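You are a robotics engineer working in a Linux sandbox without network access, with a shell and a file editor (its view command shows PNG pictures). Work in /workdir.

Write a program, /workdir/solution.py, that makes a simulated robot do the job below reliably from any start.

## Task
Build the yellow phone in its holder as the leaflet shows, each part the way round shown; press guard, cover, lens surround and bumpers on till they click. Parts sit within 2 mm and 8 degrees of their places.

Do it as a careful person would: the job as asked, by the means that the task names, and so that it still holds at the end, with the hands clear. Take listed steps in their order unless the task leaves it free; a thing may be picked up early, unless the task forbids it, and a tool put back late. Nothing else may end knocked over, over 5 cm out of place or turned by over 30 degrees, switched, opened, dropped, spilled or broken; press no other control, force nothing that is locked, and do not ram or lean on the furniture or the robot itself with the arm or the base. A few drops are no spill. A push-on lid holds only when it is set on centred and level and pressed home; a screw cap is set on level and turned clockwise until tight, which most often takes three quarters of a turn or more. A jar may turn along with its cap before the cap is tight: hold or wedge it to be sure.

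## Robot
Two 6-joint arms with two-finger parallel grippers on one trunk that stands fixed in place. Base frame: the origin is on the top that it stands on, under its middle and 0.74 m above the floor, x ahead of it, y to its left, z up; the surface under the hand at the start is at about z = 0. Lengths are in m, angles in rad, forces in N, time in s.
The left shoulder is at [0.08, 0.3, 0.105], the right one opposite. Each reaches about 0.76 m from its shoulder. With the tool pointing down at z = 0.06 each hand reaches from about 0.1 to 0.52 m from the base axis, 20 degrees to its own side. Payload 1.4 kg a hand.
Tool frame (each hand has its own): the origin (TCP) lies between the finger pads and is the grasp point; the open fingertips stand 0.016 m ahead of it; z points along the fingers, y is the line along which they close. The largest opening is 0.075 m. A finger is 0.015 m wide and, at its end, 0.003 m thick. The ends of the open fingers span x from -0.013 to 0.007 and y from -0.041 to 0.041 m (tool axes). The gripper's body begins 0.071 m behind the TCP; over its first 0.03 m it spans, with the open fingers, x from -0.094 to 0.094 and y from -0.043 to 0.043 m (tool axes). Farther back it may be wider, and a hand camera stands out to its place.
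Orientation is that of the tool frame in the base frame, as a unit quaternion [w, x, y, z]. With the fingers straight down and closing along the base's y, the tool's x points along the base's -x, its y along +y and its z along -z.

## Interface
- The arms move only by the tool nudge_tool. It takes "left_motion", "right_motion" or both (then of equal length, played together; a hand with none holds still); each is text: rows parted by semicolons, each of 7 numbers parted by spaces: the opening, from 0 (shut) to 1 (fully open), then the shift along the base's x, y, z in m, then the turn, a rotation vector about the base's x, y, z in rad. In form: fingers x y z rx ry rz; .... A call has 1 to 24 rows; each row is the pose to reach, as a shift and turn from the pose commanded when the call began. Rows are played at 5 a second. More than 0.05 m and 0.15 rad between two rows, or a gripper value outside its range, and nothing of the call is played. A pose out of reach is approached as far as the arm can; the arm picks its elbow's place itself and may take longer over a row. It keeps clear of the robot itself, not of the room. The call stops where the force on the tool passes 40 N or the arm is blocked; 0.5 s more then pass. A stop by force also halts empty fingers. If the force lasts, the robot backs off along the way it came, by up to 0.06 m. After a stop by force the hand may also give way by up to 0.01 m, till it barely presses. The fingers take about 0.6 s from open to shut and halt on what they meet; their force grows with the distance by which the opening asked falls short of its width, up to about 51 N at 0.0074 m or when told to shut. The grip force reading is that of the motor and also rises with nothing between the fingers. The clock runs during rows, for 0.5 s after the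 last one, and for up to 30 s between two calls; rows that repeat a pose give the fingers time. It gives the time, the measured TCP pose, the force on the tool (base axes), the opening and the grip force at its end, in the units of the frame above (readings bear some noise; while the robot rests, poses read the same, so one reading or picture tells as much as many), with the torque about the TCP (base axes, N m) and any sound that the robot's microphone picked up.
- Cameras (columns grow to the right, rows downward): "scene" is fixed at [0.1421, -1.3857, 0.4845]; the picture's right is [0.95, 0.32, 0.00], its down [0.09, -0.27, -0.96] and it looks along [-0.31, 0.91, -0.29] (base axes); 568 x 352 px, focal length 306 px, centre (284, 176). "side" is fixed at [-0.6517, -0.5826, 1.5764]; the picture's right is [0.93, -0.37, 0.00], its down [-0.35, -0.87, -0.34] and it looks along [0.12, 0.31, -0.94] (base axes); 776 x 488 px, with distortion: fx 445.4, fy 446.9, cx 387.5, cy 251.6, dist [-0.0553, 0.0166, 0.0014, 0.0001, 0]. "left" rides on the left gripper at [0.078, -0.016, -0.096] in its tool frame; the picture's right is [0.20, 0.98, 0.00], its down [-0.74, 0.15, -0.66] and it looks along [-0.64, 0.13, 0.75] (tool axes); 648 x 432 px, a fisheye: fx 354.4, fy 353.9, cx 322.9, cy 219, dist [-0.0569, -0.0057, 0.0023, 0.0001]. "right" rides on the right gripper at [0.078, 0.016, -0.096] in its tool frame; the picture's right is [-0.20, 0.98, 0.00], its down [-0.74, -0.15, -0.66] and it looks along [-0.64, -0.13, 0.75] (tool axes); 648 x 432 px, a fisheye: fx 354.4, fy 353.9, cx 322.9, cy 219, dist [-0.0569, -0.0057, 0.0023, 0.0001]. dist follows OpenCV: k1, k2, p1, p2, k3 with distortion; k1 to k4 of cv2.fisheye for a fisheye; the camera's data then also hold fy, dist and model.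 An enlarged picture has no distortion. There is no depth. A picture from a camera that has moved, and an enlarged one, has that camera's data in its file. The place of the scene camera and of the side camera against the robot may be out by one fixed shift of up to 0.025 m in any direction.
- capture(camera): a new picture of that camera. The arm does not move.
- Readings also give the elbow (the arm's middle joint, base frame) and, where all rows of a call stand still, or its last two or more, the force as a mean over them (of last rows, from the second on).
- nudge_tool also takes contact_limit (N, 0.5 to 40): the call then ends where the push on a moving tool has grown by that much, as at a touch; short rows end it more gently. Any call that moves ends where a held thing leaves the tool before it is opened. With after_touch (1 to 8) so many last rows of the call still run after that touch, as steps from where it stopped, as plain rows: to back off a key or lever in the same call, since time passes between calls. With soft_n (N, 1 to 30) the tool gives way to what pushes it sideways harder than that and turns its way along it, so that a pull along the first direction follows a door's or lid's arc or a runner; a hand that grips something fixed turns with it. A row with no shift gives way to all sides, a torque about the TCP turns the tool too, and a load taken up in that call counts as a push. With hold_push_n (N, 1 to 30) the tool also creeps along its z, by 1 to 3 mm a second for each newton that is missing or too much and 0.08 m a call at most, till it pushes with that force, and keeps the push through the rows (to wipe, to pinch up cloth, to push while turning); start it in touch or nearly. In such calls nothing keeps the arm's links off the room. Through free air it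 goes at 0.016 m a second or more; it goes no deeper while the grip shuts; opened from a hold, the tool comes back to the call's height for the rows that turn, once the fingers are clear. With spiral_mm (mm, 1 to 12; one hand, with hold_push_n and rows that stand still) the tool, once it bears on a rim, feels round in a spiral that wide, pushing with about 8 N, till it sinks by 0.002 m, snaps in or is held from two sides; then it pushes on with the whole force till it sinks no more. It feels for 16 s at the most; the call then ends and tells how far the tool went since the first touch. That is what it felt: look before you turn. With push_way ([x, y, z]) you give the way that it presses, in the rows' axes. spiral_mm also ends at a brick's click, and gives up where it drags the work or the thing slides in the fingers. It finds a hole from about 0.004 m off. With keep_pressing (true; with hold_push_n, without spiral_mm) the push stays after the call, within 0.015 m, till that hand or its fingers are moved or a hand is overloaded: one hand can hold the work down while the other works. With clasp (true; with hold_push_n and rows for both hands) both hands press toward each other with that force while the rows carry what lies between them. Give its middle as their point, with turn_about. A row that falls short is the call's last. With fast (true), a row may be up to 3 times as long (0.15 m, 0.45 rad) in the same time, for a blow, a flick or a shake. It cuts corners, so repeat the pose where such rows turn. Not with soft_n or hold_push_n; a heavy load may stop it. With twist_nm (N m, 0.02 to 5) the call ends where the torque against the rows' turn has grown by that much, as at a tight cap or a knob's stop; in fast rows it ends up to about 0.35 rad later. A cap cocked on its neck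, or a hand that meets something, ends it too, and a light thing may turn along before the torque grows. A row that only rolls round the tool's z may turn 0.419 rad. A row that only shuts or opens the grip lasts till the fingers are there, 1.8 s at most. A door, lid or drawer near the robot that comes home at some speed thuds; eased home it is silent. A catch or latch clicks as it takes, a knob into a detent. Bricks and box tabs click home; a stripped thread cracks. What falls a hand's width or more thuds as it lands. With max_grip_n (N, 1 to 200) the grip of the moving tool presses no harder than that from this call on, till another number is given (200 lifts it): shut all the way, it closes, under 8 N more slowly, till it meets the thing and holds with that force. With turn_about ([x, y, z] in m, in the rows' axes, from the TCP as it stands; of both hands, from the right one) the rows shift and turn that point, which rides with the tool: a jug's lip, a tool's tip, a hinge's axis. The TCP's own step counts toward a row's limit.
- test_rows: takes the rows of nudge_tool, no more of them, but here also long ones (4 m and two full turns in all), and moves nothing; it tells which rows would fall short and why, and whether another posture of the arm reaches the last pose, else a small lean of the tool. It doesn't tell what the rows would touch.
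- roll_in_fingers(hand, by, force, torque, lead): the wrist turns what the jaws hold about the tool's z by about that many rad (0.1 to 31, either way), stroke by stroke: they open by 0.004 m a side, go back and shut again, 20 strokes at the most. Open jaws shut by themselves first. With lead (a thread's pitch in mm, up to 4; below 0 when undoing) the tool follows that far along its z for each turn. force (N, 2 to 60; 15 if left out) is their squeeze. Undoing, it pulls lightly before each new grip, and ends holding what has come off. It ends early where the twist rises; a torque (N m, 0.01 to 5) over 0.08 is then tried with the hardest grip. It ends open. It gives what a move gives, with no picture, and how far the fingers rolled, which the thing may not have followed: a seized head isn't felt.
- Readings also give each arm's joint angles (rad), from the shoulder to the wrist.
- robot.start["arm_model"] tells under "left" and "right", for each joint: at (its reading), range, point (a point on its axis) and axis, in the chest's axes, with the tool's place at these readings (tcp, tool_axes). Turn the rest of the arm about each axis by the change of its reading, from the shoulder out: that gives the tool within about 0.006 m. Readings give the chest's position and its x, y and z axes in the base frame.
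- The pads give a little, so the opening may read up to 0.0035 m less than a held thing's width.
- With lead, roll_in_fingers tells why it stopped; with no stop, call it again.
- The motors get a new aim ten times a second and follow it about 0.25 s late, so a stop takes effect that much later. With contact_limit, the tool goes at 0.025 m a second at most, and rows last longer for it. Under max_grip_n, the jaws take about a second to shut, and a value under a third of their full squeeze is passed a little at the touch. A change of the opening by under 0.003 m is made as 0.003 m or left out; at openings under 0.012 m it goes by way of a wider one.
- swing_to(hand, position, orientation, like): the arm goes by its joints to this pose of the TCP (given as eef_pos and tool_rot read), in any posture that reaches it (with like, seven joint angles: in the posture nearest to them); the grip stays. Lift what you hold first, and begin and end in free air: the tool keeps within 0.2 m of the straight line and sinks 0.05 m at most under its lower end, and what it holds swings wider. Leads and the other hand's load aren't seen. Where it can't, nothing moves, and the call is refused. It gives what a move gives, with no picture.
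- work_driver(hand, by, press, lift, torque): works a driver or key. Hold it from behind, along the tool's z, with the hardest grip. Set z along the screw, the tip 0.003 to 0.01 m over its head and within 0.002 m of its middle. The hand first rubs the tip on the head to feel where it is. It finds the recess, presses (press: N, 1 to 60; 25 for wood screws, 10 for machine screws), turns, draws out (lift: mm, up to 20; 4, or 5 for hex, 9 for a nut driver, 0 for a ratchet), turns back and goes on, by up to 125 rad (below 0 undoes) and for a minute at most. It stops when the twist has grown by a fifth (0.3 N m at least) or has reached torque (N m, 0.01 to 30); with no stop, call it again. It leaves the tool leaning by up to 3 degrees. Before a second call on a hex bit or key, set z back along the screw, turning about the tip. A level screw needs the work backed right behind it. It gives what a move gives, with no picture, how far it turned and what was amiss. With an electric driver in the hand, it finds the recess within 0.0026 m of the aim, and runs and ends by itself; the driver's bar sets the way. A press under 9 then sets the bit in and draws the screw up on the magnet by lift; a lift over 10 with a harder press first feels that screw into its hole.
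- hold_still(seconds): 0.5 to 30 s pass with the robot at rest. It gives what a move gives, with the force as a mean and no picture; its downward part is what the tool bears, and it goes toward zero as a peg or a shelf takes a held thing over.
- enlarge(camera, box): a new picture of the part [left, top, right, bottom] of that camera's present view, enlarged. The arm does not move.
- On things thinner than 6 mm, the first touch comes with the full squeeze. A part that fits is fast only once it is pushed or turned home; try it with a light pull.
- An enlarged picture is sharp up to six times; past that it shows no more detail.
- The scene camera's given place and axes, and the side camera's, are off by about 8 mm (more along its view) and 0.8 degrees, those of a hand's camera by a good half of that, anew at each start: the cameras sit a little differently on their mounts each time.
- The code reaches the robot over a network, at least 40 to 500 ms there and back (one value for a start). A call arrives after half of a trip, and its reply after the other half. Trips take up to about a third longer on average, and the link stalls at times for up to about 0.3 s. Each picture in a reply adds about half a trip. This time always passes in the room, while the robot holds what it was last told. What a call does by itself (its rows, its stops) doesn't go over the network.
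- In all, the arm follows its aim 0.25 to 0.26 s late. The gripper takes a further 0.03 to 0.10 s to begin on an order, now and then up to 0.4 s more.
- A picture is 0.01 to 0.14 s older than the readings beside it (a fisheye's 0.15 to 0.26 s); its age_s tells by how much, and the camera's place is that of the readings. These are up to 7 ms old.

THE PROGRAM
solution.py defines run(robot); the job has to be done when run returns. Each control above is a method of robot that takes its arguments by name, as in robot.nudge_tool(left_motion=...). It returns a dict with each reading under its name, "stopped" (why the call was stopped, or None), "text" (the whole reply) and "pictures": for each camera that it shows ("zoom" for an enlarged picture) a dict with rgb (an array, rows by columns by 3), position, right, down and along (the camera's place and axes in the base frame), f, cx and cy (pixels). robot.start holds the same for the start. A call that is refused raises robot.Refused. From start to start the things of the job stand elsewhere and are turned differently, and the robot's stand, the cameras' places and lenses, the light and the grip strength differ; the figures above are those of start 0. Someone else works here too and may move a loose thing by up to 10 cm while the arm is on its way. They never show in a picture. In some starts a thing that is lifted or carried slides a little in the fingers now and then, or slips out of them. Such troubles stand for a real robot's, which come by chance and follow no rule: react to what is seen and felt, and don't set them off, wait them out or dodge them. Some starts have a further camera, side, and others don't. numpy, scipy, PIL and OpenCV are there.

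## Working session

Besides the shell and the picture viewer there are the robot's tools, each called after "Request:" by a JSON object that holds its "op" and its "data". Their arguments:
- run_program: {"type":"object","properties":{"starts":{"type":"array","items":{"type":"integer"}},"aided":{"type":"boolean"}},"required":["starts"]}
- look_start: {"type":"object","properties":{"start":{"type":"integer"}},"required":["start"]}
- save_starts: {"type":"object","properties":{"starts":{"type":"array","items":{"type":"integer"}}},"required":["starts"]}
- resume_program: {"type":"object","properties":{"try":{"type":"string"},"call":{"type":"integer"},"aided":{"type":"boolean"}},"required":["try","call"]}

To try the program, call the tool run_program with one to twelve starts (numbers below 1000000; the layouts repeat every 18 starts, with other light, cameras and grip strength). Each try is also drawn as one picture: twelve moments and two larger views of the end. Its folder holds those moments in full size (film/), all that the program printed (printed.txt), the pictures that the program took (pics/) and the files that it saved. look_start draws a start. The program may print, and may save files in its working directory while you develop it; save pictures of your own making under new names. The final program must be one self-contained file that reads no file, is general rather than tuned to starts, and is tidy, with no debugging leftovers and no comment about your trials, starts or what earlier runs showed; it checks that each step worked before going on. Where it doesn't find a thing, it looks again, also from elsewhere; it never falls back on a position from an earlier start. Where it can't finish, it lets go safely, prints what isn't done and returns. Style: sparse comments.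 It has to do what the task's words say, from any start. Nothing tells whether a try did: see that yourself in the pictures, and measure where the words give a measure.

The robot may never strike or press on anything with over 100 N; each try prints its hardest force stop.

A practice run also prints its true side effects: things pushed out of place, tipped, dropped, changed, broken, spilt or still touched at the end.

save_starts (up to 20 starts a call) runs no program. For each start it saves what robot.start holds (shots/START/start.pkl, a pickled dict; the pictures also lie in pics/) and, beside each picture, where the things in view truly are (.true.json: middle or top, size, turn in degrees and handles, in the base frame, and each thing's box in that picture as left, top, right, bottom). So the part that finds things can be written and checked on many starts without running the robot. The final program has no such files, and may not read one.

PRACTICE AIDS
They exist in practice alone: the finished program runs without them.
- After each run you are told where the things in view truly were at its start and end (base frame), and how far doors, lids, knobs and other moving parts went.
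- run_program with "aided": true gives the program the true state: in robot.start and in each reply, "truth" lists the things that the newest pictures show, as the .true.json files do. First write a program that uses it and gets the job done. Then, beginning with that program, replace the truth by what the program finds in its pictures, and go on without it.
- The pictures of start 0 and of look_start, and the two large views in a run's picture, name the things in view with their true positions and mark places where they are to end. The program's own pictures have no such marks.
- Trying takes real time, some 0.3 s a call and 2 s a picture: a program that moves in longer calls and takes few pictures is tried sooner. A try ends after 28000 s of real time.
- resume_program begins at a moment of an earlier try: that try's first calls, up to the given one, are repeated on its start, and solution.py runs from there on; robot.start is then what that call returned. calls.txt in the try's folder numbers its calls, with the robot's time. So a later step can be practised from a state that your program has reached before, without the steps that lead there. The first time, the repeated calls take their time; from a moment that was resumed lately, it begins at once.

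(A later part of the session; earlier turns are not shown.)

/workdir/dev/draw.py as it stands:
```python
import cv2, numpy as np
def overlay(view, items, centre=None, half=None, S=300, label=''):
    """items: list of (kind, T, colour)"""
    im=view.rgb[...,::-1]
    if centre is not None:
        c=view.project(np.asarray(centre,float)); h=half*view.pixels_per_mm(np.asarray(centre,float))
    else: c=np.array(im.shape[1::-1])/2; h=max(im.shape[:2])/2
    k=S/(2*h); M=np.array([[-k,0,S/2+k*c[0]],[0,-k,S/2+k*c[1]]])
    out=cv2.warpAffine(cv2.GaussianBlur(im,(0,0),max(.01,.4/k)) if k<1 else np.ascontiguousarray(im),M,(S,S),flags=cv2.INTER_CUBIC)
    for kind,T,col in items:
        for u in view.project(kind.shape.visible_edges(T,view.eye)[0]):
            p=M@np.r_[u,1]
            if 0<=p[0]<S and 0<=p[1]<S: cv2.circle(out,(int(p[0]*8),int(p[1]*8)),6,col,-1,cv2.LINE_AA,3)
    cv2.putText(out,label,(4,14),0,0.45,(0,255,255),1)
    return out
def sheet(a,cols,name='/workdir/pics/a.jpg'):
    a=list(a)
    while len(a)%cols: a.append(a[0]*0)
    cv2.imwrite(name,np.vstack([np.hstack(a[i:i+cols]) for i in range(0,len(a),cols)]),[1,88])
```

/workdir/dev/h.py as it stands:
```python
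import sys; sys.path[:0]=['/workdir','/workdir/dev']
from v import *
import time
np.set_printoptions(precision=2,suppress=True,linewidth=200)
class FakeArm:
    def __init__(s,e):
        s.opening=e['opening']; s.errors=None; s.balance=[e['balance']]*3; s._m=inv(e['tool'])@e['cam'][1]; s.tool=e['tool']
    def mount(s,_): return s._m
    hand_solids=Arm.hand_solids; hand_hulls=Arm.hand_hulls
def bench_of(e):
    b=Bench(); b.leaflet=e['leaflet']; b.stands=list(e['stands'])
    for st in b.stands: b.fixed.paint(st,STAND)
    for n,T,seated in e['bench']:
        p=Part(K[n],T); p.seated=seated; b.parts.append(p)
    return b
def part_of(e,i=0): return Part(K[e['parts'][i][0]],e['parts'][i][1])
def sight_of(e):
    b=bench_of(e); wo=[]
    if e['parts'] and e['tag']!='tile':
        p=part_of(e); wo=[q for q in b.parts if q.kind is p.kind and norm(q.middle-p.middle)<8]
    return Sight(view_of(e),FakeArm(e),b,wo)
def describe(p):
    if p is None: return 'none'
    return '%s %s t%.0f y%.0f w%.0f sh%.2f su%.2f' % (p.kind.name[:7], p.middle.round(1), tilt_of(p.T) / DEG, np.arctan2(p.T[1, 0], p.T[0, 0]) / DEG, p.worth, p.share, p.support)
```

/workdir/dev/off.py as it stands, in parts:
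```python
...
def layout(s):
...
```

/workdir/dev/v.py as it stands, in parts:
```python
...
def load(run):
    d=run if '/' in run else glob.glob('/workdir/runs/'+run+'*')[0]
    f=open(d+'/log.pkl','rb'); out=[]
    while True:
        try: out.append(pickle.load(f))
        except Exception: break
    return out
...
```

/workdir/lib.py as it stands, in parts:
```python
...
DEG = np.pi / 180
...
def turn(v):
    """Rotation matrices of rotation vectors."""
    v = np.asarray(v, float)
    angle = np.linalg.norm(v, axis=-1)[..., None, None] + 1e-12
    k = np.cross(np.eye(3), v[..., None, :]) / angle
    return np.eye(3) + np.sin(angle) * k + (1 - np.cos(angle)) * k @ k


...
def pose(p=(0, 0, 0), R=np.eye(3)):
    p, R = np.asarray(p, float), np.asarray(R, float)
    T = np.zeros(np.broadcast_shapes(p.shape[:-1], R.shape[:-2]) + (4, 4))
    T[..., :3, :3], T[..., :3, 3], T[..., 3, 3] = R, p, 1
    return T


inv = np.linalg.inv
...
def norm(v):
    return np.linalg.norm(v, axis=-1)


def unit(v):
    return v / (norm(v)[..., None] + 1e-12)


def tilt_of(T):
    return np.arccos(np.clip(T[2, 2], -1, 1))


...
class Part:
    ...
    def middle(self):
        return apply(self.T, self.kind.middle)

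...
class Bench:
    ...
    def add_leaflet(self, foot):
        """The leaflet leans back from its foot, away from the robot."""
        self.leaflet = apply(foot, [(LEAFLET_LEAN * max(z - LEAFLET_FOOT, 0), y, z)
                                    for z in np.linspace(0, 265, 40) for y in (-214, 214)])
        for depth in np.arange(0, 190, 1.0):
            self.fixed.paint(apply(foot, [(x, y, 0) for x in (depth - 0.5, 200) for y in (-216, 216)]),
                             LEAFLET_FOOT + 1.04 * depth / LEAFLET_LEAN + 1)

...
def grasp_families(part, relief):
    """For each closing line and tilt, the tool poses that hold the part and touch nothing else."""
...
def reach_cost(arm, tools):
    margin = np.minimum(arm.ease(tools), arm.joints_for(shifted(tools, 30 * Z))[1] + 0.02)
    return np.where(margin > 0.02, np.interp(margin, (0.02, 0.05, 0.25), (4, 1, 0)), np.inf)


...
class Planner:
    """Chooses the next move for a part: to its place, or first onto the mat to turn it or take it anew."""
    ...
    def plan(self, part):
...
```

Request:
{"op": "run_program", "data": {"starts": [6,12,14,15,16,3]}}

```text
start 6: the program ran to its end; ended at 1643 s after 755 calls; force stops 0; side effects: none; picture: runs/021_start6/film.png
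truly, at the start (base frame, m): large camera module middle [0.569, 0.222, 0.004], turned 28.0 degrees; blue camera module middle [0.42, 0.248, 0.006], turned -152.0 degrees; selfie camera module middle [0.404, 0.085, 0.012], turned -110.0 degrees; black loudspeaker middle [0.527, -0.118, 0.013], turned 109.0 degrees; green port board middle [0.365, -0.18, 0.018], turned -90.0 degrees; green logic board middle [0.45, 0.125, 0.018], turned -90.0 degrees; orange-banded battery middle [0.436, -0.157, 0.013], turned 29.0 degrees; white board guard middle [0.45, 0.195, 0.018], turned -90.0 degrees; ribbed back cover middle [0.48, -0.01, 0.019], turned -90.0 degrees; silver lens surround middle [0.465, -0.225, 0.018], turned -90.0 degrees; orange corner bumper middle [0.25, -0.25, 0.012], turned 106.0 degrees; yellow polishing cloth middle [0.458, -0.439, 0.016], its own corners [[0.453, -0.442, 0.001], [0.412, -0.531, 0.002], [0.473, -0.547, 0.009], [0.538, -0.322, 0.003]], 36% lying open; purple screen cloth middle [0.467, 0.458, 0.014], its own corners [[0.36, 0.502, 0.009], [0.376, 0.479, 0.001], [0.546, 0.434, 0.001], [0.541, 0.54, 0.001]], 36% lying open; grey work board middle [0.42, -0.275, -0.156], turned -90.0 degrees; yellow phone frame middle [0.37, -0.01, 0.016], turned -90.0 degrees; blue work board middle [0.38, -0.01, 0.009], turned -90.0 degrees
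truly, at the end (base frame, m): selfie camera module middle [0.393, 0.047, 0.016], turned -179.0 degrees; red earpiece middle [0.348, 0.048, 0.016], turned 90.0 degrees; black loudspeaker middle [0.527, -0.118, 0.013], turned 109.0 degrees; green port board middle [0.376, -0.064, 0.017], turned -97.0 degrees; green logic board middle [0.371, 0.025, 0.015], turned -90.0 degrees; orange-banded battery middle [0.436, -0.157, 0.013], turned 29.0 degrees; white board guard middle [0.45, 0.195, 0.018], turned -90.0 degrees; ribbed back cover middle [0.48, -0.01, 0.019], turned -90.0 degrees; silver lens surround middle [0.465, -0.225, 0.018], turned -90.0 degrees; orange corner bumper middle [0.277, 0.034, 0.012], turned -38.0 degrees; orange corner bumper middle [0.25, -0.25, 0.012], turned 106.0 degrees; orange corner bumper middle [0.207, -0.178, 0.003], turned 81.0 degrees; orange corner bumper middle [0.149, -0.238, 0.003], turned 110.0 degrees; yellow polishing cloth middle [0.458, -0.439, 0.016], its own corners [[0.453, -0.442, 0.001], [0.412, -0.531, 0.002], [0.473, -0.547, 0.009], [0.538, -0.322, 0.003]], 36% lying open; purple screen cloth middle [0.467, 0.458, 0.014], its own corners [[0.36, 0.502, 0.009], [0.376, 0.479, 0.001], [0.546, 0.434, 0.001], [0.541, 0.54, 0.001]], 36% lying open; blue pressure bar middle [0.355, -0.473, -0.151], turned -90.0 degrees
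port board: it slipped out of the fingers
port board: no way to take the port board
port board: no way to take the port board
port board: no way to take the port board
port board: no way to take the port board
port board: no way to take the port board
port board: no way to take the port board
port board: no way to take the port board
port board: no way to take the port board
port board: no way to take the port board
port board: no way to take the port board
port board: no way to take the port board
port board: no way to take the port board
Gave up: the port board is not in its place. Not built in: port board, loudspeaker, vibration motor, guard, battery, cover, lens surround, bumper, bumper, bumper, bumper

start 12: the program ran to its end; ended at 3376 s after 1376 calls; force stops 0; side effects: none; picture: runs/021_start12/film.png
truly, at the start (base frame, m): large camera module middle [0.427, 0.011, 0.013], turned -23.0 degrees; blue camera module middle [0.539, 0.167, 0.013], turned -46.0 degrees; selfie camera module middle [0.405, 0.148, 0.012], turned 37.0 degrees; vibration motor middle [0.259, 0.174, 0.012], turned 176.0 degrees; black loudspeaker middle [0.439, -0.111, 0.013], turned 33.0 degrees; green port board middle [0.365, -0.13, 0.018], turned -90.0 degrees; green logic board middle [0.45, 0.175, 0.018], turned -90.0 degrees; orange-banded battery middle [0.517, -0.112, 0.013], turned 78.0 degrees; white board guard middle [0.45, 0.245, 0.018], turned -90.0 degrees; ribbed back cover middle [0.48, 0.04, 0.019], turned -90.0 degrees; silver lens surround middle [0.465, -0.175, 0.018], turned -90.0 degrees; orange corner bumper middle [0.269, 0.225, 0.012], turned -16.0 degrees; orange corner bumper middle [0.275, -0.238, 0.005], turned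 -5.0 degrees; yellow polishing cloth middle [0.458, -0.389, 0.016], its own corners [[0.453, -0.392, 0.001], [0.412, -0.481, 0.002], [0.473, -0.497, 0.009], [0.538, -0.272, 0.003]], 36% lying open; purple screen cloth middle [0.467, 0.508, 0.014], its own corners [[0.36, 0.552, 0.009], [0.376, 0.529, 0.001], [0.546, 0.484, 0.001], [0.541, 0.59, 0.001]], 36% lying open; yellow phone frame middle [0.37, 0.04, 0.016], turned -90.0 degrees
truly, at the end (base frame, m): large camera module middle [0.377, 0.098, 0.017], turned -88.0 degrees; blue camera module middle [0.361, 0.097, 0.017], turned -89.0 degrees; selfie camera module middle [0.392, 0.097, 0.016], turned 2.0 degrees; red earpiece middle [0.348, 0.097, 0.016], turned -89.0 degrees; vibration motor middle [0.352, -0.014, 0.016], turned 91.0 degrees; black loudspeaker middle [0.39, -0.013, 0.017], turned 91.0 degrees; green port board middle [0.371, -0.014, 0.015], turned -89.0 degrees; green logic board middle [0.37, 0.075, 0.015], turned -89.0 degrees; orange-banded battery middle [0.371, 0.03, 0.017], turned -89.0 degrees; white board guard middle [0.37, 0.075, 0.019], turned -89.0 degrees; ribbed back cover middle [0.37, 0.04, 0.024], turned -90.0 degrees; orange corner bumper middle [0.393, 0.1, 0.028], turned 19.0 degrees; orange corner bumper middle [0.394, -0.02, 0.028], turned 179.0 degrees; orange corner bumper middle [0.347, -0.02, 0.028], turned 85.0 degrees; yellow polishing cloth middle [0.458, -0.389, 0.016], its own corners [[0.453, -0.392, 0.001], [0.412, -0.481, 0.002], [0.473, -0.497, 0.009], [0.538, -0.272, 0.003]], 36% lying open; purple screen cloth middle [0.467, 0.508, 0.014], its own corners [[0.36, 0.552, 0.009], [0.376, 0.529, 0.001], [0.546, 0.484, 0.001], [0.541, 0.59, 0.001]], 36%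 lying open
guard: the fingers did not get hold of the guard
bumper: the fingers did not get hold of the bumper

start 14: the program ran to its end; ended at 2886 s after 1391 calls; force stops 0; side effects: none; picture: runs/021_start14/film.png
truly, at the start (base frame, m): large camera module middle [0.398, 0.255, 0.004], turned 67.0 degrees; blue camera module middle [0.467, 0.218, 0.013], turned -49.0 degrees; selfie camera module middle [0.481, 0.011, 0.012], turned 93.0 degrees; black loudspeaker middle [0.5, -0.158, 0.008], turned -160.0 degrees; green port board middle [0.315, -0.18, 0.018], turned -90.0 degrees; green logic board middle [0.4, 0.125, 0.018], turned -90.0 degrees; orange-banded battery middle [0.415, -0.15, 0.013], turned -90.0 degrees; white board guard middle [0.4, 0.195, 0.018], turned -90.0 degrees; ribbed back cover middle [0.43, -0.01, 0.019], turned -90.0 degrees; silver lens surround middle [0.415, -0.225, 0.018], turned -90.0 degrees; orange corner bumper middle [0.268, 0.099, 0.012], turned -47.0 degrees; orange corner bumper middle [0.248, -0.281, 0.003], turned 94.0 degrees; orange corner bumper middle [0.269, -0.315, 0.003], turned -25.0 degrees; yellow polishing cloth middle [0.408, -0.439, 0.016], its own corners [[0.403, -0.442, 0.001], [0.362, -0.531, 0.002], [0.423, -0.547, 0.009], [0.488, -0.322, 0.003]], 36% lying open; purple screen cloth middle [0.417, 0.458, 0.014], its own corners [[0.31, 0.502, 0.009], [0.326, 0.479, 0.001], [0.496, 0.434, 0.001], [0.491, 0.54, 0.001]], 36% lying open; grey work board middle [0.37, -0.275, -0.156], turned -90.0 degrees
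truly, at the end (base frame, m): large camera module middle [0.328, 0.047, 0.017], turned -90.0 degrees; selfie camera module middle [0.342, 0.047, 0.016], turned -90.0 degrees; red earpiece middle [0.298, 0.046, 0.016], turned -90.0 degrees; vibration motor middle [0.227, 0.005, 0.012], turned 127.0 degrees; black loudspeaker middle [0.501, -0.158, 0.008], turned -163.0 degrees; green port board middle [0.32, -0.064, 0.015], turned -90.0 degrees; green logic board middle [0.321, 0.024, 0.015], turned -90.0 degrees; orange-banded battery middle [0.415, -0.15, 0.013], turned -90.0 degrees; white board guard middle [0.4, 0.195, 0.018], turned -90.0 degrees; ribbed back cover middle [0.43, -0.01, 0.019], turned -90.0 degrees; silver lens surround middle [0.415, -0.225, 0.018], turned -90.0 degrees; orange corner bumper middle [0.268, 0.099, 0.012], turned -47.0 degrees; orange corner bumper middle [0.248, -0.281, 0.003], turned 94.0 degrees; orange corner bumper middle [0.185, -0.132, 0.012], turned 34.0 degrees; orange corner bumper middle [0.269, -0.315, 0.003], turned -25.0 degrees; yellow polishing cloth middle [0.408, -0.439, 0.016], its own corners [[0.403, -0.442, 0.001], [0.362, -0.531, 0.002], [0.423, -0.547, 0.009], [0.488, -0.322, 0.003]], 36% lying open
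selfie camera: the selfie camera is not as it was
Gave up: the loudspeaker is not in its place. Not built in: loudspeaker, vibration motor, guard, battery, cover, lens surround, bumper, bumper, bumper, bumper

start 15: the program ran to its end; ended at 761 s after 393 calls; force stops 0; side effects: none; picture: runs/021_start15/film.png
truly, at the start (base frame, m): large camera module middle [0.512, 0.241, 0.013], turned 150.0 degrees; blue camera module middle [0.378, 0.345, 0.006], turned -7.0 degrees; selfie camera module middle [0.501, 0.321, 0.012], turned 63.0 degrees; black loudspeaker middle [0.436, -0.078, 0.013], turned -162.0 degrees; green port board middle [0.365, -0.08, 0.018], turned -90.0 degrees; green logic board middle [0.45, 0.225, 0.018], turned -90.0 degrees; orange-banded battery middle [0.522, -0.054, 0.013], turned -167.0 degrees; white board guard middle [0.45, 0.295, 0.018], turned -90.0 degrees; ribbed back cover middle [0.48, 0.09, 0.019], turned -90.0 degrees; silver lens surround middle [0.465, -0.125, 0.018], turned -90.0 degrees; orange corner bumper middle [0.293, 0.102, 0.012], turned -60.0 degrees; orange corner bumper middle [0.321, -0.036, 0.012], turned -117.0 degrees; orange corner bumper middle [0.321, -0.19, 0.003], turned 115.0 degrees; orange corner bumper middle [0.224, -0.203, 0.003], turned -145.0 degrees; yellow polishing cloth middle [0.458, -0.339, 0.016], its own corners [[0.453, -0.342, 0.001], [0.412, -0.431, 0.002], [0.473, -0.447, 0.009], [0.538, -0.222, 0.003]], 36% lying open; yellow phone frame middle [0.37, 0.09, 0.016], turned -90.0 degrees
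truly, at the end (base frame, m): large camera module middle [0.377, 0.147, 0.017], turned 180.0 degrees; selfie camera module middle [0.501, 0.321, 0.012], turned 63.0 degrees; red earpiece middle [0.347, 0.148, 0.016], turned 90.0 degrees; vibration motor middle [0.213, 0.019, 0.003], turned -67.0 degrees; black loudspeaker middle [0.436, -0.078, 0.013], turned -162.0 degrees; green port board middle [0.365, -0.08, 0.018], turned -90.0 degrees; green logic board middle [0.37, 0.125, 0.015], turned -90.0 degrees; orange-banded battery middle [0.522, -0.054, 0.013], turned -167.0 degrees; white board guard middle [0.45, 0.295, 0.018], turned -90.0 degrees; ribbed back cover middle [0.48, 0.09, 0.019], turned -90.0 degrees; silver lens surround middle [0.465, -0.125, 0.018], turned -90.0 degrees; orange corner bumper middle [0.293, 0.102, 0.012], turned -60.0 degrees; orange corner bumper middle [0.321, -0.036, 0.012], turned -117.0 degrees; orange corner bumper middle [0.321, -0.19, 0.003], turned 115.0 degrees; orange corner bumper middle [0.224, -0.203, 0.003], turned -145.0 degrees; yellow polishing cloth middle [0.458, -0.339, 0.016], its own corners [[0.453, -0.342, 0.001], [0.412, -0.431, 0.002], [0.473, -0.447, 0.009], [0.538, -0.222, 0.003]], 36% lying open
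selfie camera: no way to take the selfie camera
selfie camera: no way to take the selfie camera
selfie camera: no way to take the selfie camera
selfie camera: no way to take the selfie camera
selfie camera: no way to take the selfie camera
selfie camera: no way to take the selfie camera
selfie camera: no way to take the selfie camera
selfie camera: no way to take the selfie camera
selfie camera: no way to take the selfie camera
selfie camera: no way to take the selfie camera
selfie camera: no way to take the selfie camera
selfie camera: no way to take the selfie camera
selfie camera: no way to take the selfie camera
selfie camera: no way to take the selfie camera
Gave up: the selfie camera is not in its place. Not built in: selfie camera, port board, loudspeaker, vibration motor, guard, battery, cover, lens surround, bumper, bumper, bumper, bumper

start 16: the program ran to its end; ended at 2372 s after 1261 calls; force stops 0; side effects: none; picture: runs/021_start16/film.png
truly, at the start (base frame, m): large camera module middle [0.544, -0.142, 0.01], turned -59.0 degrees; blue camera module middle [0.562, -0.109, 0.004], turned 168.0 degrees; selfie camera module middle [0.514, 0.109, 0.012], turned 18.0 degrees; vibration motor middle [0.296, -0.212, 0.012], turned -147.0 degrees; black loudspeaker middle [0.414, -0.301, 0.013], turned 48.0 degrees; green port board middle [0.365, -0.28, 0.018], turned -90.0 degrees; green logic board middle [0.45, 0.025, 0.018], turned -90.0 degrees; orange-banded battery middle [0.496, -0.272, 0.013], turned 180.0 degrees; white board guard middle [0.45, 0.095, 0.018], turned -90.0 degrees; ribbed back cover middle [0.48, -0.11, 0.019], turned -90.0 degrees; silver lens surround middle [0.465, -0.325, 0.018], turned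 -90.0 degrees; orange corner bumper middle [0.235, -0.261, 0.012], turned -32.0 degrees; orange corner bumper middle [0.261, -0.234, 0.012], turned -132.0 degrees; purple screen cloth middle [0.467, 0.358, 0.014], its own corners [[0.36, 0.402, 0.009], [0.376, 0.379, 0.001], [0.546, 0.334, 0.001], [0.541, 0.44, 0.001]], 36% lying open; yellow phone frame middle [0.37, -0.11, 0.016], turned -90.0 degrees; blue work board middle [0.38, -0.11, 0.009], turned -90.0 degrees
truly, at the end (base frame, m): large camera module middle [0.544, -0.142, 0.01], turned -58.0 degrees; blue camera module middle [0.362, -0.053, 0.017], turned 0.0 degrees; red earpiece middle [0.228, -0.172, 0.012], turned -135.0 degrees; vibration motor middle [0.296, -0.212, 0.012], turned -147.0 degrees; black loudspeaker middle [0.414, -0.301, 0.013], turned 48.0 degrees; green port board middle [0.365, -0.28, 0.018], turned -90.0 degrees; green logic board middle [0.37, -0.076, 0.015], turned -90.0 degrees; orange-banded battery middle [0.496, -0.272, 0.013], turned 180.0 degrees; white board guard middle [0.45, 0.095, 0.018], turned -90.0 degrees; ribbed back cover middle [0.48, -0.11, 0.019], turned -90.0 degrees; silver lens surround middle [0.465, -0.325, 0.018], turned -90.0 degrees; orange corner bumper middle [0.235, -0.261, 0.012], turned -32.0 degrees; orange corner bumper middle [0.261, -0.234, 0.012], turned -132.0 degrees; yellow polishing cloth middle [0.458, -0.539, 0.016], its own corners [[0.453, -0.542, 0.001], [0.412, -0.631, 0.002], [0.473, -0.647, 0.009], [0.538, -0.422, 0.003]], 36% lying open; purple screen cloth middle [0.467, 0.358, 0.014], its own corners [[0.36, 0.402, 0.009], [0.376, 0.379, 0.001], [0.546, 0.334, 0.001], [0.541, 0.44, 0.001]], 36% lying open; grey work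 board middle [0.42, -0.375, -0.156], turned -90.0 degrees
Gave up: the large camera is not in its place. Not built in: large camera, earpiece, selfie camera, port board, loudspeaker, vibration motor, guard, battery, cover, lens surround, bumper, bumper, bumper, bumper

start 3: the program ran to its end; ended at 882 s after 432 calls; force stops 0; side effects: none; picture: runs/021_start3/film.png
truly, at the start (base frame, m): large camera module middle [0.36, 0.065, 0.013], turned -90.0 degrees; blue camera module middle [0.464, 0.228, 0.004], turned 72.0 degrees; selfie camera module middle [0.505, 0.081, 0.012], turned 88.0 degrees; vibration motor middle [0.335, 0.04, 0.012], turned 90.0 degrees; black loudspeaker middle [0.525, -0.153, 0.013], turned -158.0 degrees; green port board middle [0.365, -0.23, 0.018], turned -90.0 degrees; green logic board middle [0.45, 0.075, 0.018], turned -90.0 degrees; orange-banded battery middle [0.465, -0.2, 0.013], turned -90.0 degrees; white board guard middle [0.45, 0.145, 0.018], turned -90.0 degrees; ribbed back cover middle [0.48, -0.06, 0.019], turned -90.0 degrees; silver lens surround middle [0.465, -0.275, 0.018], turned -90.0 degrees; orange corner bumper middle [0.331, -0.227, 0.012], turned 164.0 degrees; orange corner bumper middle [0.268, -0.319, 0.003], turned 122.0 degrees; orange corner bumper middle [0.306, -0.36, 0.003], turned 13.0 degrees; purple screen cloth middle [0.467, 0.408, 0.014], its own corners [[0.36, 0.452, 0.009], [0.376, 0.429, 0.001], [0.546, 0.384, 0.001], [0.541, 0.49, 0.001]], 36% lying open; yellow polishing cloth middle [0.458, -0.489, 0.016], its own corners [[0.453, -0.492, 0.001], [0.412, -0.581, 0.002], [0.473, -0.597, 0.009], [0.538, -0.372, 0.003]], 36% lying open
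truly, at the end (base frame, m): large camera module middle [0.376, -0.003, 0.017], turned -179.0 degrees; selfie camera module middle [0.501, 0.081, 0.014], turned 94.0 degrees; red earpiece middle [0.347, -0.004, 0.016], turned -89.0 degrees; vibration motor middle [0.335, 0.04, 0.012], turned 90.0 degrees; black loudspeaker middle [0.525, -0.153, 0.013], turned -158.0 degrees; green port board middle [0.365, -0.23, 0.018], turned -90.0 degrees; green logic board middle [0.369, -0.025, 0.015], turned -89.0 degrees; orange-banded battery middle [0.465, -0.2, 0.013], turned -90.0 degrees; white board guard middle [0.45, 0.145, 0.018], turned -90.0 degrees; ribbed back cover middle [0.48, -0.06, 0.019], turned -90.0 degrees; silver lens surround middle [0.465, -0.275, 0.018], turned -90.0 degrees; orange corner bumper middle [0.331, -0.227, 0.012], turned 164.0 degrees; orange corner bumper middle [0.268, -0.319, 0.003], turned 122.0 degrees; orange corner bumper middle [0.196, -0.2, 0.003], turned 58.0 degrees; orange corner bumper middle [0.306, -0.36, 0.003], turned 13.0 degrees; yellow polishing cloth middle [0.458, -0.489, 0.016], its own corners [[0.453, -0.492, 0.001], [0.412, -0.581, 0.002], [0.473, -0.597, 0.009], [0.538, -0.372, 0.003]], 36% lying open
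selfie camera: the selfie camera is not as it was
selfie camera: no way to take the selfie camera
selfie camera: no way to take the selfie camera
selfie camera: no way to take the selfie camera
selfie camera: no way to take the selfie camera
selfie camera: no way to take the selfie camera
selfie camera: no way to take the selfie camera
selfie camera: no way to take the selfie camera
selfie camera: no way to take the selfie camera
selfie camera: no way to take the selfie camera
selfie camera: no way to take the selfie camera
selfie camera: no way to take the selfie camera
selfie camera: no way to take the selfie camera
selfie camera: no way to take the selfie camera
Gave up: the selfie camera is not in its place. Not built in: selfie camera, port board, loudspeaker, vibration motor, guard, battery, cover, lens surround, bumper, bumper, bumper, bumper
```

```bash
cd /workdir; python3 dev/p.py 021 | sed 's/\( !!no way to take the [a-z]* [a-z]*\)\1*/\1+/' | cut -c1-420
```

```text
## 021_start12
147 logic l f c3.1 t0/0 w25 g g g g h-1.2 m1.2 m0.1 m0.3 down12.7/4.7/-0.3 d2.7 L(-0.7 0.1 0.1 t0 y-0) P0:0.0
315 blue l f c1.7 t16/16 w12 g g h-1.3 SLIDE0.5/4 m2.1 m1.3 m0.5 m0.1 down10.6/4.7/-0.2 d2.5 L(-0.1 -0.1 -0.3 t2 y0) P0:0.0
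451 large l f c3.8 t8/8 w15 g g h-1.3 m0.7 m0.9 m0.3 m1.1 down10.6/5.3/1.9 m1.5 m0.2 m0.4 down10.6/5.3/0.7 d4.5 L(0.2 0.0 -0.2 t1 y0) P0:0.4
638 earpie r r c5.7 t30/47 w15 g h-1.3
716 earpie l f c5.4 t0/0 w10 g h-1.4 SLIDE0.6/4 m1.5 m1.4 m0.7 m0.7 m0.7 down12.4/7.9/0.8 m0.5 down12.4/7.9/0.2 m0.5 down12.4/7.9/-0.8 d7.1 L(-0.4 0.1 -0.1 t1 y-1) P0:-0.3
846 selfie l f c4.1 t0/0 w10 g h-1.4 m1.8 m0.7 m0.4 m0.6 down10.6/6.6/0.6 m0.2 down10.6/6.5/-0.2 d5.7 L(0.3 0.0 -0.1 t2 y2) P0:-0.4
994 port r f c3.8 t1/0 w16 g h-1.4 m2.7 m1.0 m0.3 m1.1 down10.9/4.7/1.9 m0.8 m0.7 m0.2 m0.1 down10.9/4.7/0.3 d3.8 L(0.1 -0.5 0.1 t2 y-1) P0:0.1
1180 loudsp r f c4.8 t8/7 w21 g h-1.3 m2.9 m0.5 m0.4 down10.5/6.8/-1.8 m0.1 down10.5/6.8/0.5 d6.0 L(0.0 -0.2 -0.1 t1 y1) P0:-0.3 s
1323 motor l f c1.1 t0/0 w9 g h-1.3 m2.1 m1.2 m1.3 m0.2 m0.4 down9.2/4.7/-0.7 d2.3 L(0.4 0.1 -0.1 t2 y0) P0:-0.1
1456 guard l f c2.0 t8/8 w28 g g g g h-28.1 !!the fingers did not get hold of the guard
1532 guard l f c3.7 t32/32 w28 g h-1.5 m2.8 m0.6 m0.6 m1.1 down8.8/2.4/1.3 m0.2 down8.8/2.4/-0.5 d1.6 L(0.5 -0.2 1.1 t0 y-0) SNAP P0:0.0
1681 batter r r c1.4 t24/24 w60 g g g g h-1.2
1777 batter l f c1.0 t0/0 w60 g g h-1.2 m1.7 m1.1 m1.1 m0.5 m0.5 down12.4/4.7/-0.5 m0.9 down12.4/4.7/-1.3 m0.5 down12.4/4.7/1.4 m0.2 m0.1 down12.4/4.7/-0.3 d2.7 L(-0.3 0.6 1.1 t1 y1) P0:-0.1
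1998 cover l f c3.1 t16/16 w59 g h-1.3 m1.8 m0.2 down4.4/2.8/-0.3 d2.0 L(0.2 0.2 1.2 t0 y-0) SNAP P0:0.0
2097 surrou r f c2.1 t24/24 w34 g g h-1.6 m2.5 m0.6 down4.5/2.8/-0.8 m0.2 down4.5/2.8/0.8 d1.1 L(0.7 0.2 1.2 t0 y0) P0:0.0 L(0.6 -0.3 1.2 t0 y-0) SNAP P4:0.0
2298 bumper l f c1.1 t0/0 w10 g g g h-2.6 m0.8 m0.4 down5.9/3.0/-0.7 m0.2 down5.9/3.0/-0.5 d2.2 L(0.3 -0.1 1.2 t1 y-0) SNAP P0:0.0
2456 bumper l r c7.1 t39/38 w10 g h-10.4 !!the fingers did not get hold of the bumper
2517 bumper r r c7.2 t39/38 w10 g h-2.4 SLIDE1.4/1
2591 bumper r r c2.7 t0/0 w10 g g h-2.2
2681 bumper l r c6.1 t45/32 w10 g h-2.7
2748 bumper l f c1.1 t0/0 w10 g h-2.7 m2.1 m0.9 m0.3 m1.1 down5.9/2.8/0.1 m0.8 down5.9/2.8/0.3 m1.3 down5.9/2.8/0.2 m0.5 down5.9/2.8/0.2 d0.0 L(0.3 0.1 1.1 t1 y0) SNAP P0:0.0
2917 bumper r r c5.8 t30/47 w10 g h-2.5
2990 bumper l f c1.2 t0/0 w10 g g h-2.6 m1.9 m0.6 down4.5/2.8/-0.7 m0.6 down4.5/2.8/0.4 m0.7 down4.5/2.8/0.1 m2.4 down4.5/2.8/-0.8 m0.5 down4.5/2.8/-2.4 d0.0 L(-0.8 -0.3 1.0 t1 y0) SNAP P0:0.0
3188 bumper r f c1.3 t0/0 w10 g g g h-2.8 m0.3 m0.7 down4.5/2.8/-0.1 m0.8 down4.5/2.8/-0.8 m0.7 down4.5/2.8/1.1 m0.4 down4.5/2.8/0.0 d0.0 L(0.0 0.1 1.2 t1 y-0) SNAP P0:0.0 3376 END real 2077 s, cpu 154 s, 565 MB
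## 021_start14
146 logic l f c3.0 t0/0 w25 g g g g h-1.2 SLIDE1.4/0 m0.7 m0.6 m0.1 m0.5 down12.7/6.5/0.6 m0.1 down12.7/6.5/-0.1 d5.7 L(0.2 -0.2 0.2 t1 y0) P0:-0.1
303 blue l f c0.9 t0/0 w12 g g h-1.2 SLIDE0.6/3 m1.1 m0.5 m0.7 down10.6/4.7/-0.0 m0.1 down10.6/4.7/-0.1 d2.7 L(0.4 -0.4 -0.2 t1 y-0) P0:-0.1
421 large l f c3.0 t1/0 w15 g h-1.1 m1.8 m0.3 m0.6 down10.6/5.0/-0.1 m0.1 down10.6/5.0/-0.3 d4.2 L(0.1 0.3 -0.3 t2 y2) P0:0.2
538 earpie l r c6.3 t24/24 w15 g g h-1.1 SLIDE1.4/3
628 earpie l f c5.4 t0/0 w10 g h-1.2 SLIDE0.7/3 m1.8 m0.9 m0.9 m0.7 m0.2 down12.4/8.4/0.5 d7.6 L(0.2 -0.1 -0.2 t1 y-0) P0:-0.3
741 selfie l r c5.7 t24/24 w10 !!the selfie camera is not as it was
780 selfie l r c4.7 t24/24 w10 g h-1.2
832 selfie l r c4.1 t30/46 w10 g h-1.2
886 selfie l f c4.2 t0/0 w10 g h-1.2 m0.8 m0.5 m0.9 down10.6/6.3/0.7 m0.9 down10.6/6.2/-0.2 m0.4 down10.6/6.2/-0.1 d5.4 L(-0.3 0.0 -0.1 t1 y0) P0:-0.1
1025 port r f c3.4 t1/0 w16 g h-1.3 m1.7 m0.6 m0.4 down10.9/5.1/0.0 m0.4 down10.9/5.1/0.0 m0.7 down10.9/5.1/-0.7 m0.5 down10.9/5.1/1.1 m0.3 down10.9/5.1/0.2 d4.3 L(-0.1 -0.3 -0.3 t1 y0) P0:-0.0 ssssssssssssssssssssssssssssssssssssssssssssssssssssssssssssssssssssssssssssssssssssssssssssssssssssssssssssssssssssssssssssssssssssssssssssssssssssssssssssssssssssssssssssssssssssssssssssssssssssssssssssssssssssssssssssssssss
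## 021_start15
122 logic l f c3.2 t0/0 w25 g h-1.3 m1.1 m0.7 m0.7 m0.4 m0.1 down12.7/5.1/-0.0 d4.3 L(-0.1 0.1 0.1 t0 y0) P0:0.2
234 blue l r c4.9 t34/43 w12 g h-1.2
286 blue l f c0.9 t0/0 w12 g h-1.2 SLIDE1.4/1 m2.3 m0.9 m0.4 m0.4 down10.6/4.7/0.4 m0.6 down10.6/4.7/0.2 m0.5 down10.6/4.7/-0.1 d1.2 L(0.3 0.1 -0.2 t0 y0) P0:-0.0
420 large l f c3.2 t8/8 w15 g g g g h-1.2 m1.5 m0.8 m0.3 m0.1 down10.6/4.7/0.4 d3.0 L(-0.1 0.3 -0.6 t1 y-0) P0:0.3
589 earpie l f c5.7 t0/0 w15 g h-1.2 m0.8 m0.5 m0.7 down12.4/7.8/0.0 m0.6 down12.4/7.8/1.1 m0.7 down12.4/7.8/1.1 m0.3 down12.4/7.8/-0.3 d7.0 L(-0.3 0.2 -0.1 t3 y1) P0:-0.2 !!no way to take the selfie camera+ 761 END real 500 s, cpu 67 s, 560 MB
## 021_start16
147 logic l f c5.7 t16/16 w25 g g g g h-1.2 SLIDE1.6/0 m2.2 m1.1 m0.9 m0.7 m1.2 down12.7/8.3/-0.6 m0.4 down12.7/8.2/0.5 m0.2 down12.7/8.3/0.1 d7.5 L(0.2 0.2 0.0 t0 y0) P0:0.3
341 blue r r c6.4 t39/38 w12 g g g g h-1.1
448 blue r r c3.6 t30/47 w12 g h-1.1
515 blue r f c0.9 t0/0 w12 g h-1.1 SLIDE1.7/2 m2.3 m1.4 m0.1 m0.1 down10.6/4.7/0.7 d1.9 L(-0.1 0.1 0.1 t2 y1) P0:0.1 ssssssssssssssssssssssssssssssssssssssssssssssssssssssssssssssssssssssssssssssssssssssssssssssssssssssssssssssssssssssssssssssssssssssssssssssssssssssssssssssssssssssssssssssssssssssssssssssssssssssssssssssssssssssssssssssssssssssssssss BROKEN(R) sssssssssssssssssssssssssssssssssssssss 2372 END real 12
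## 021_start3
122 logic l f c4.5 t8/8 w25 g g g h-1.3 m1.3 m1.3 m0.7 m0.9 m0.4 down12.7/5.6/-0.6 m0.4 down12.7/5.5/-0.0 d4.7 L(-0.8 0.0 0.2 t0 y0) P0:-0.1
292 blue l f c1.1 t8/7 w12 g g h-1.3 m3.7 m0.5 m0.3 down10.6/4.7/0.1 d2.2 L(0.1 -0.1 -0.2 t1 y-0) P0:-0.2
394 large l f c3.3 t8/8 w15 g h-1.3 m3.6 m0.5 m0.8 down10.6/5.0/0.3 m1.0 down10.6/5.0/0.8 m0.5 down10.6/5.0/-0.2 m0.6 down10.6/5.0/-0.2 m1.5 down10.6/5.0/2.2 m0.8 m0.8 m0.3 m1.3 down10.6/5.0/0.4 m1.1 down10.6/5.0/1.1 d4.2 L(0.2 -0.0 -0.2 t0 y0) P0:0.1
599 earpie r f c5.7 t0/0 w10 g h-1.3 m1.4 m0.5 m1.2 down12.4/7.9/1.1 m1.4 down12.4/7.9/-0.5 m0.5 down12.4/7.9/0.5 m0.3 down12.4/7.9/-1.0 d7.1 L(-0.7 -0.1 -0.1 t1 y1) P0:-0.3
741 selfie l r c6.1 t24/24 w10 !!the selfie camera is not as it was !!no way to take the selfie camera+ 882 END real 584 s, cpu 79 s, 565 MB
## 021_start6
121 logic l f c4.1 t8/8 w25 g g g g h-1.2 SLIDE1.6/1 m2.3 m0.9 m0.7 m0.2 m0.8 down12.7/8.3/1.4 m1.4 m0.8 m0.3 m0.5 down12.7/8.3/0.1 m0.5 down12.7/8.3/1.1 m0.4 down12.7/8.3/-0.3 d7.5 L(-0.6 -0.0 0.1 t1 y0) P0:0.2
333 blue l r c5.9 t30/47 w12 g g h-1.1
404 blue l f c1.1 t8/8 w12 g h-1.1 m4.2 m1.2 m0.7 m1.1 m1.7 down10.6/4.7/-1.2 m0.5 down10.6/4.7/-0.3 m0.7 down10.6/4.7/-0.9 m0.8 down10.6/4.7/-0.7 m1.3 down10.6/4.7/-0.8 m1.1 down10.6/4.7/1.0 m1.7 down10.6/4.7/0.5 d2.0 L(0.1 -0.0 -0.3 t2 y3) P0:0.1
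618 large l r c6.9 t39/38 w15 g g g g h-1.3
740 large l r c4.4 t30/47 w15 g h-1.3
801 large l f c3.2 t8/8 w15 g h-1.3 SLIDE0.6/3 m0.8 m0.4 m0.6 down10.6/4.7/-1.7 m1.1 down10.6/4.7/-1.4 m1.1 down10.6/4.7/1.2 m1.0 down10.6/4.7/0.3 m0.3 down10.6/4.7/0.2 d3.8 L(0.1 0.1 -0.0 t2 y-1) P0:0.1
947 earpie l f c5.7 t0/0 w10 g h-1.0 SLIDE0.4/4 m0.5 m1.4 m0.5 m0.5 down12.4/8.1/0.7 m0.4 down12.4/8.1/0.8 m0.4 down12.4/8.1/0.1 d7.3 L(-0.1 0.6 -0.2 t1 y0) P0:-0.0
1074 selfie l f c4.7 t0/0 w10 g g g h-1.0 m1.6 m0.6 m0.6 m1.8 m2.9 down10.6/5.7/4.3 m0.6 m1.6 m0.8 m1.0 down10.6/5.7/1.6 m0.2 m0.3 down10.6/5.8/-0.5 d5.0 L(0.4 -0.1 0.0 t2 y1) P0:-0.5
1301 port r f c3.5 t0/0 w16 g g g g h-1.6 m2.8 m0.4 BROKEN !!('it slipped out of the fingers', array([  6.2 , -53.6 , sssss !!no way to take the port board+ 1643 END real 1035 s, cpu 132 s, 565 MB
```

```bash
cd /workdir; grep -n -B6 -A22 "===== selfie" runs/021_start3/trace.txt | cut -c1-190 | head -60
```

```text
541-.737 r 18  [-121.8 -356.8  149.9] off [-0.7  0.7  0.2] [ 0.2  0.5 -0.3] F [-0.4  0.6 -0.8] op 75.0  
542-.740 l 12  [115.7 149.1  67. ] off [-0.7  1.  -4.3] [-0.   0.4  0.1] F [ 1.2 -1.2  1.1] op 75.0  
543-.741 l 2  [115.6 149.   66.8] off [-0.5  1.  -4.1] [0.1 0.3 0.1] F [-1.6  0.1 -0.5] op 75.0  
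544-  rig 0.85 223 [-0.36  0.24  0.76] [-0.08 -0.04 -0.13] sd [0.14 0.16 0.22]
545-  inspect selfie camera [135.2 141.3  12.1] t0 y88 w255 sh0.57 su0.73
546-  [pic 71 inspect]
547:===== selfie camera left relay cost 6.1 hold [ 8.82  0.   -0.28] tilts 24.00000027168062 23.99015894203154 10.0 13.5 [-98. 110.   9.]
548-.745 l 10  [135.1 131.8  44.7] off [-0.1  1.3 -2.6] [-0.1  0.1  0. ] F [ 6.4 -1.8  0. ] op 13.3  
549-.747 l 3  [135.  132.1  30.7] off [-0.   1.  -0.4] [-0.2 -0.1  0. ] F [0.5 0.2 0.1] op 13.3  
550-  rig 0.64 287 [-0.01  0.84  0.01] [ 0.06 -0.1  -0.13] sd [0.08 0.11 0.12]
551-  track selfie camera [135.1 141.4  12.1] t0 y88 w129 sh0.60 su0.54 [-0.16  0.07 -0.  ] [ 0.   -0.    0.05]
552-  [pic 72 track]
553-.751 l 16  [134.8 133.8  23.9] off [-0.  -0.6 -0.5] [-0.2  0.1  0.2] F [ 0.5 -0.4  0.2] op 13.3  
554-  rig 0.62 234 [ 0.42  0.06 -0.12] [-0.01 -0.05  0.21] sd [0.07 0.16 0.12]
555-  track selfie camera [135.  141.   12.1] t0 y88 w144 sh0.57 su0.60 [-0.06 -0.34 -0.  ] [ 0.01 -0.    0.15]
556-  [pic 73 track]
557-.753 l 4  [134.3 133.5  12.7] off [ 0.4 -0.7 -0.3] [-0.2  0.1  0.2] F [1.8 0.4 0.1] op 13.3  
558-.757 l 16  [136.  132.3  16.7] off [-1.3  0.6 -4.3] [0.1 0.6 0.1] F [ 1.3 -0.5  2.1] op 13.4  
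559-.760 l 16  [133.8 132.4  10.8] off [0.9 0.5 1.6] [ 0.5 -0.2  0.2] F [-1.  -0.3  0. ] op 13.3  
560-  rig 0.68 204 [0.23 0.22 0.56] [-0.02  0.01  0.04] sd [0.06 0.12 0.11]
561-  track selfie camera [135.1 141.   12.1] t0 y88 w-32 sh-0.19 su0.16 [ 0.06 -0.04  0.  ] [-0.    0.    0.23]
562-  [pic 74 track]
563-!!! the selfie camera is not as it was
564-.762 l 2 {'max_grip_n': 200} [133.2 133.1  11.4] off [ 0.6  0.5 -2.4] [0.3 0.3 0.3] F [-1.3  1.4  0. ] op 17.3  
565-.764 l 6  [132.9 134.   42. ] off [ 0.4 -0.9  0. ] [0.  0.1 0. ] F [ 5.3 -2.6  1.6] op 17.3  
566-.767 l 11  [115.8 150.1  61.4] off [-0.3 -0.3  1.3] [ 0.1 -0.1  0.1] F [ 2.9 -1.2  1.2] op 75.0  
567-.768 l 2  [115.8 150.2  61.2] off [-0.3 -0.4  1.5] [ 0.1 -0.1  0.1] F [ 1.1 -1.7  0. ] op 75.0  
568-  rig 0.82 211 [0.39 1.37 0.37] [-0.14 -0.03  0.  ] sd [0.16 0.18 0.26]
569-  inspect selfie camera [130.9 140.9  14. ] t90 y-89 w268 sh0.53 su0.75
```

```bash
cd /workdir; python3 dev/v.py 021_start3 4 380 71:30 73:30 74:30:r 75:30; grep -A16 "===== selfie" runs/021_start14/trace.txt | cut -c1-190 | head -20;  grep  "inspect selfie" runs/021_start15/trace.txt | head -3
```

```text
===== selfie camera left relay cost 5.7 hold [ 8.82  0.   -0.28] tilts 24.000005429662423 24.004381167302995 10.0 13.5 [  6. 122.   9.]
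.748 l 19  [162.5  14.2  43.7] off [-1.  -1.4 -1.7] [-0.1  0.2 -0.6] F [-4.2  2.2 -1.2] op 13.0  
.750 l 3  [161.9  13.7  29.2] off [-0.4 -0.9  1.1] [-0.5 -0.1 -0.5] F [ 1.  -0.8  1.4] op 13.0  
  rig 0.37 75 [ 2.45 -0.5  -0.82] [0.04 0.09 0.09] sd [0.17 2.06 0.29]
  track selfie camera [158.9  17.7  11.9] t0 y3 w163 sh0.64 su0.63 [-2.11 -3.29  0.  ] [-0.   -0.   -0.98]
  [pic 69 track]
.755 l 16  [159.7   9.5  24.6] off [-0.5 -0.  -1.3] [-0.1 -0.  -0.1] F [ 0.1 -0.6  0.6] op 13.0  
.759 l 16  [159.5   9.5  22.2] off [-0.2  0.   1.1] [-0.1 -0.  -0.1] F [ 1.  -1.1  0. ] op 13.0  
.763 l 16  [159.2   9.7  23. ] off [ 0.1 -0.3  0.3] [-0.1 -0.1 -0.1] F [ 0.   0.1 -0.4] op 13.0  
  rig 0.01 1 [-0.02  0.    0.01] [-0.  0. -0.] sd [0.84 1.   0.95]
  track selfie camera [156.3  18.6  11.9] t0 y3 w221 sh0.67 su0.78 [-2.59  0.98 -0.  ] [ 0.   -0.    0.41]
  [pic 70 track]
.765 l 4  [158.2   9.6  17.5] off [-1.5  0.8 -5.3] [0.3 0.5 0.3] F [ 1.1 -0.4  2.6] op 13.2  
.769 l 16  [158.5   8.8  17.4] off [-1.8  1.6 -5.2] [0.5 0.6 0.2] F [0.7 0.  2.2] op 13.0  
.773 l 16  [155.    9.9  11.6] off [1.8 0.5 0.6] [ 0.2 -0.4  0.3] F [-1.3  0.8 -0.5] op 13.0  
  rig 0.02 2 [-0.09  0.03  0.04] [-0.01  0.01 -0.01] sd [0.79 0.9  0.68]
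  track selfie camera [156.4  18.6  11.9] t0 y3 w-34 sh-0.28 su0.28 [ 0.07 -0.   -0.  ] [0.   0.   0.03]
--
===== selfie camera left relay cost 4.7 hold [ 4.79  0.   -0.3 ] tilts 24.000002813079334 24.00045057560891 10.0 20.0 [  7.52 124.64  14.  ]
.785 l 7  [155.2  20.2  43.9] off [-0.8 -1.1 -1.9] [0.4 0.3 0.1] F [ 0.1  1.4 -0.1] op 20.2  
  inspect selfie camera [130.8 230.8  12. ] t180 y65 w256 sh0.57 su0.89
  inspect selfie camera [130.7 230.8  12. ] t180 y65 w234 sh0.56 su0.84
  inspect selfie camera [130.7 230.8  12. ] t180 y65 w240 sh0.55 su0.85
```

View /workdir/pics/a.jpg

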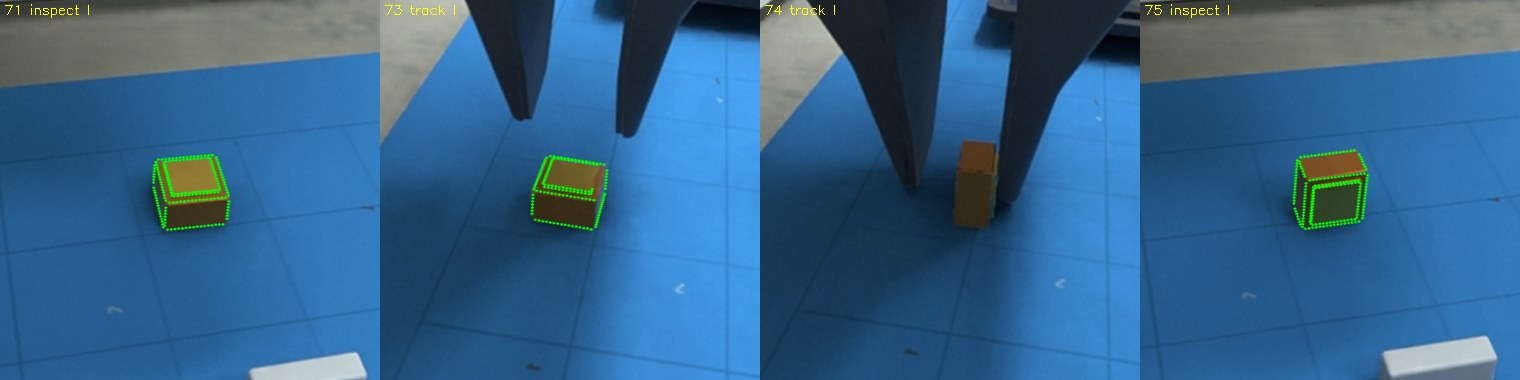

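```bash
cd /workdir; cat >> dev/h.py <<'EOF'
import types, json
def arms_of(s,bench):
    import off
    _,arms,F=off.layout(s%18)
    for a in arms: a.relief=bench.fixed
    return arms
def full_bench(e):
    b=bench_of(e)
    if b.leaflet is not None:
        a,c=b.leaflet[0],b.leaflet[1]; d=unit(c-a)
        b.add_leaflet(pose((a+c)/2,turn(Z*(np.arctan2(d[1],d[0])-np.pi/2))))
    return b
def mdesc(m):
    if not m: return 'none'
    return '%s %s c%.1f t%.0f/%.0f hold %s open %.1f goal %s'%(m.arm.side[0],'F' if m.final else 'r',m.cost,180-tilt_of(m.part.T@inv(m.hold))/DEG,180-tilt_of(m.goal@inv(m.hold))/DEG,m.hold[:3,3].round(1),m.opening,m.goal[:3,3].round())
EOF
cat > dev/u5.py <<'EOF'
from h import *
for w in sys.argv[1:]:
    r,i=w.split(':'); e=load(r)[int(i)]; b=full_bench(e); arms=arms_of(int(r.split('start')[1]),b); p=part_of(e); b.parts.append(p)
    print(describe(p),'leaflet',b.leaflet[:2,:2].round().tolist(),[(q.kind.name[:4],q.middle[:2].round().tolist()) for q in b.parts if norm(q.middle-p.middle)<120])
    pl=Planner(arms,b,p,p.kind.places[0]); print('spots',pl.spots[:,:2].tolist())
    fam=list(grasp_families(p,pl.relief)); first=np.array([f[0][0] for f in fam])
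    rc=[reach_cost(a,first) for a in arms] if fam else []
    for k,f in enumerate(fam):
        T=f[0][0]
        if min(rc[0][k],rc[1][k])<99: print('  yaw %.0f tilt %.0f n%d best %.1f open %.0f reach %.1f %.1f'%(np.arctan2(-T[0,1],T[1,1])/DEG,np.arcsin(T[2,0])/DEG,len(f[0]),f[3].min(),f[2][f[3].argmin()],rc[0][k],rc[1][k]))
    print(mdesc(pl.plan(p)))
EOF
grep -A1 "inspect selfie" runs/021_start15/trace.txt | head -2;  python3 dev/u5.py 021_start3:71 021_start3:75
```

```text
  inspect selfie camera [130.8 230.8  12. ] t180 y65 w256 sh0.57 su0.89
  [pic 71 inspect]
selfie  [135.2 141.3  12.1] t0 y88 w0 sh0.00 su0.00 leaflet [[201.0, -223.0], [203.0, 205.0]] [('guar', [80.0, 205.0]), ('self', [135.0, 141.0])]
spots [[-114.0, 60.0], [-104.0, 108.0], [-84.0, -6.0]]
  yaw -92 tilt -16 n2 best 4.7 open 14 reach 0.9 inf
  yaw -92 tilt -24 n1 best 5.4 open 14 reach 0.3 inf
  yaw -92 tilt -32 n1 best 6.2 open 14 reach 0.0 inf
l r c5.6 t16/16 hold [8.  0.  0.4] open 13.5 goal [-114.   60.    9.]
selfie  [130.9 140.9  14. ] t90 y-89 w0 sh0.00 su0.00 leaflet [[201.0, -223.0], [203.0, 205.0]] [('guar', [80.0, 205.0]), ('self', [131.0, 141.0])]
spots [[-114.0, 60.0], [-104.0, 108.0], [-84.0, -6.0]]
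none
```

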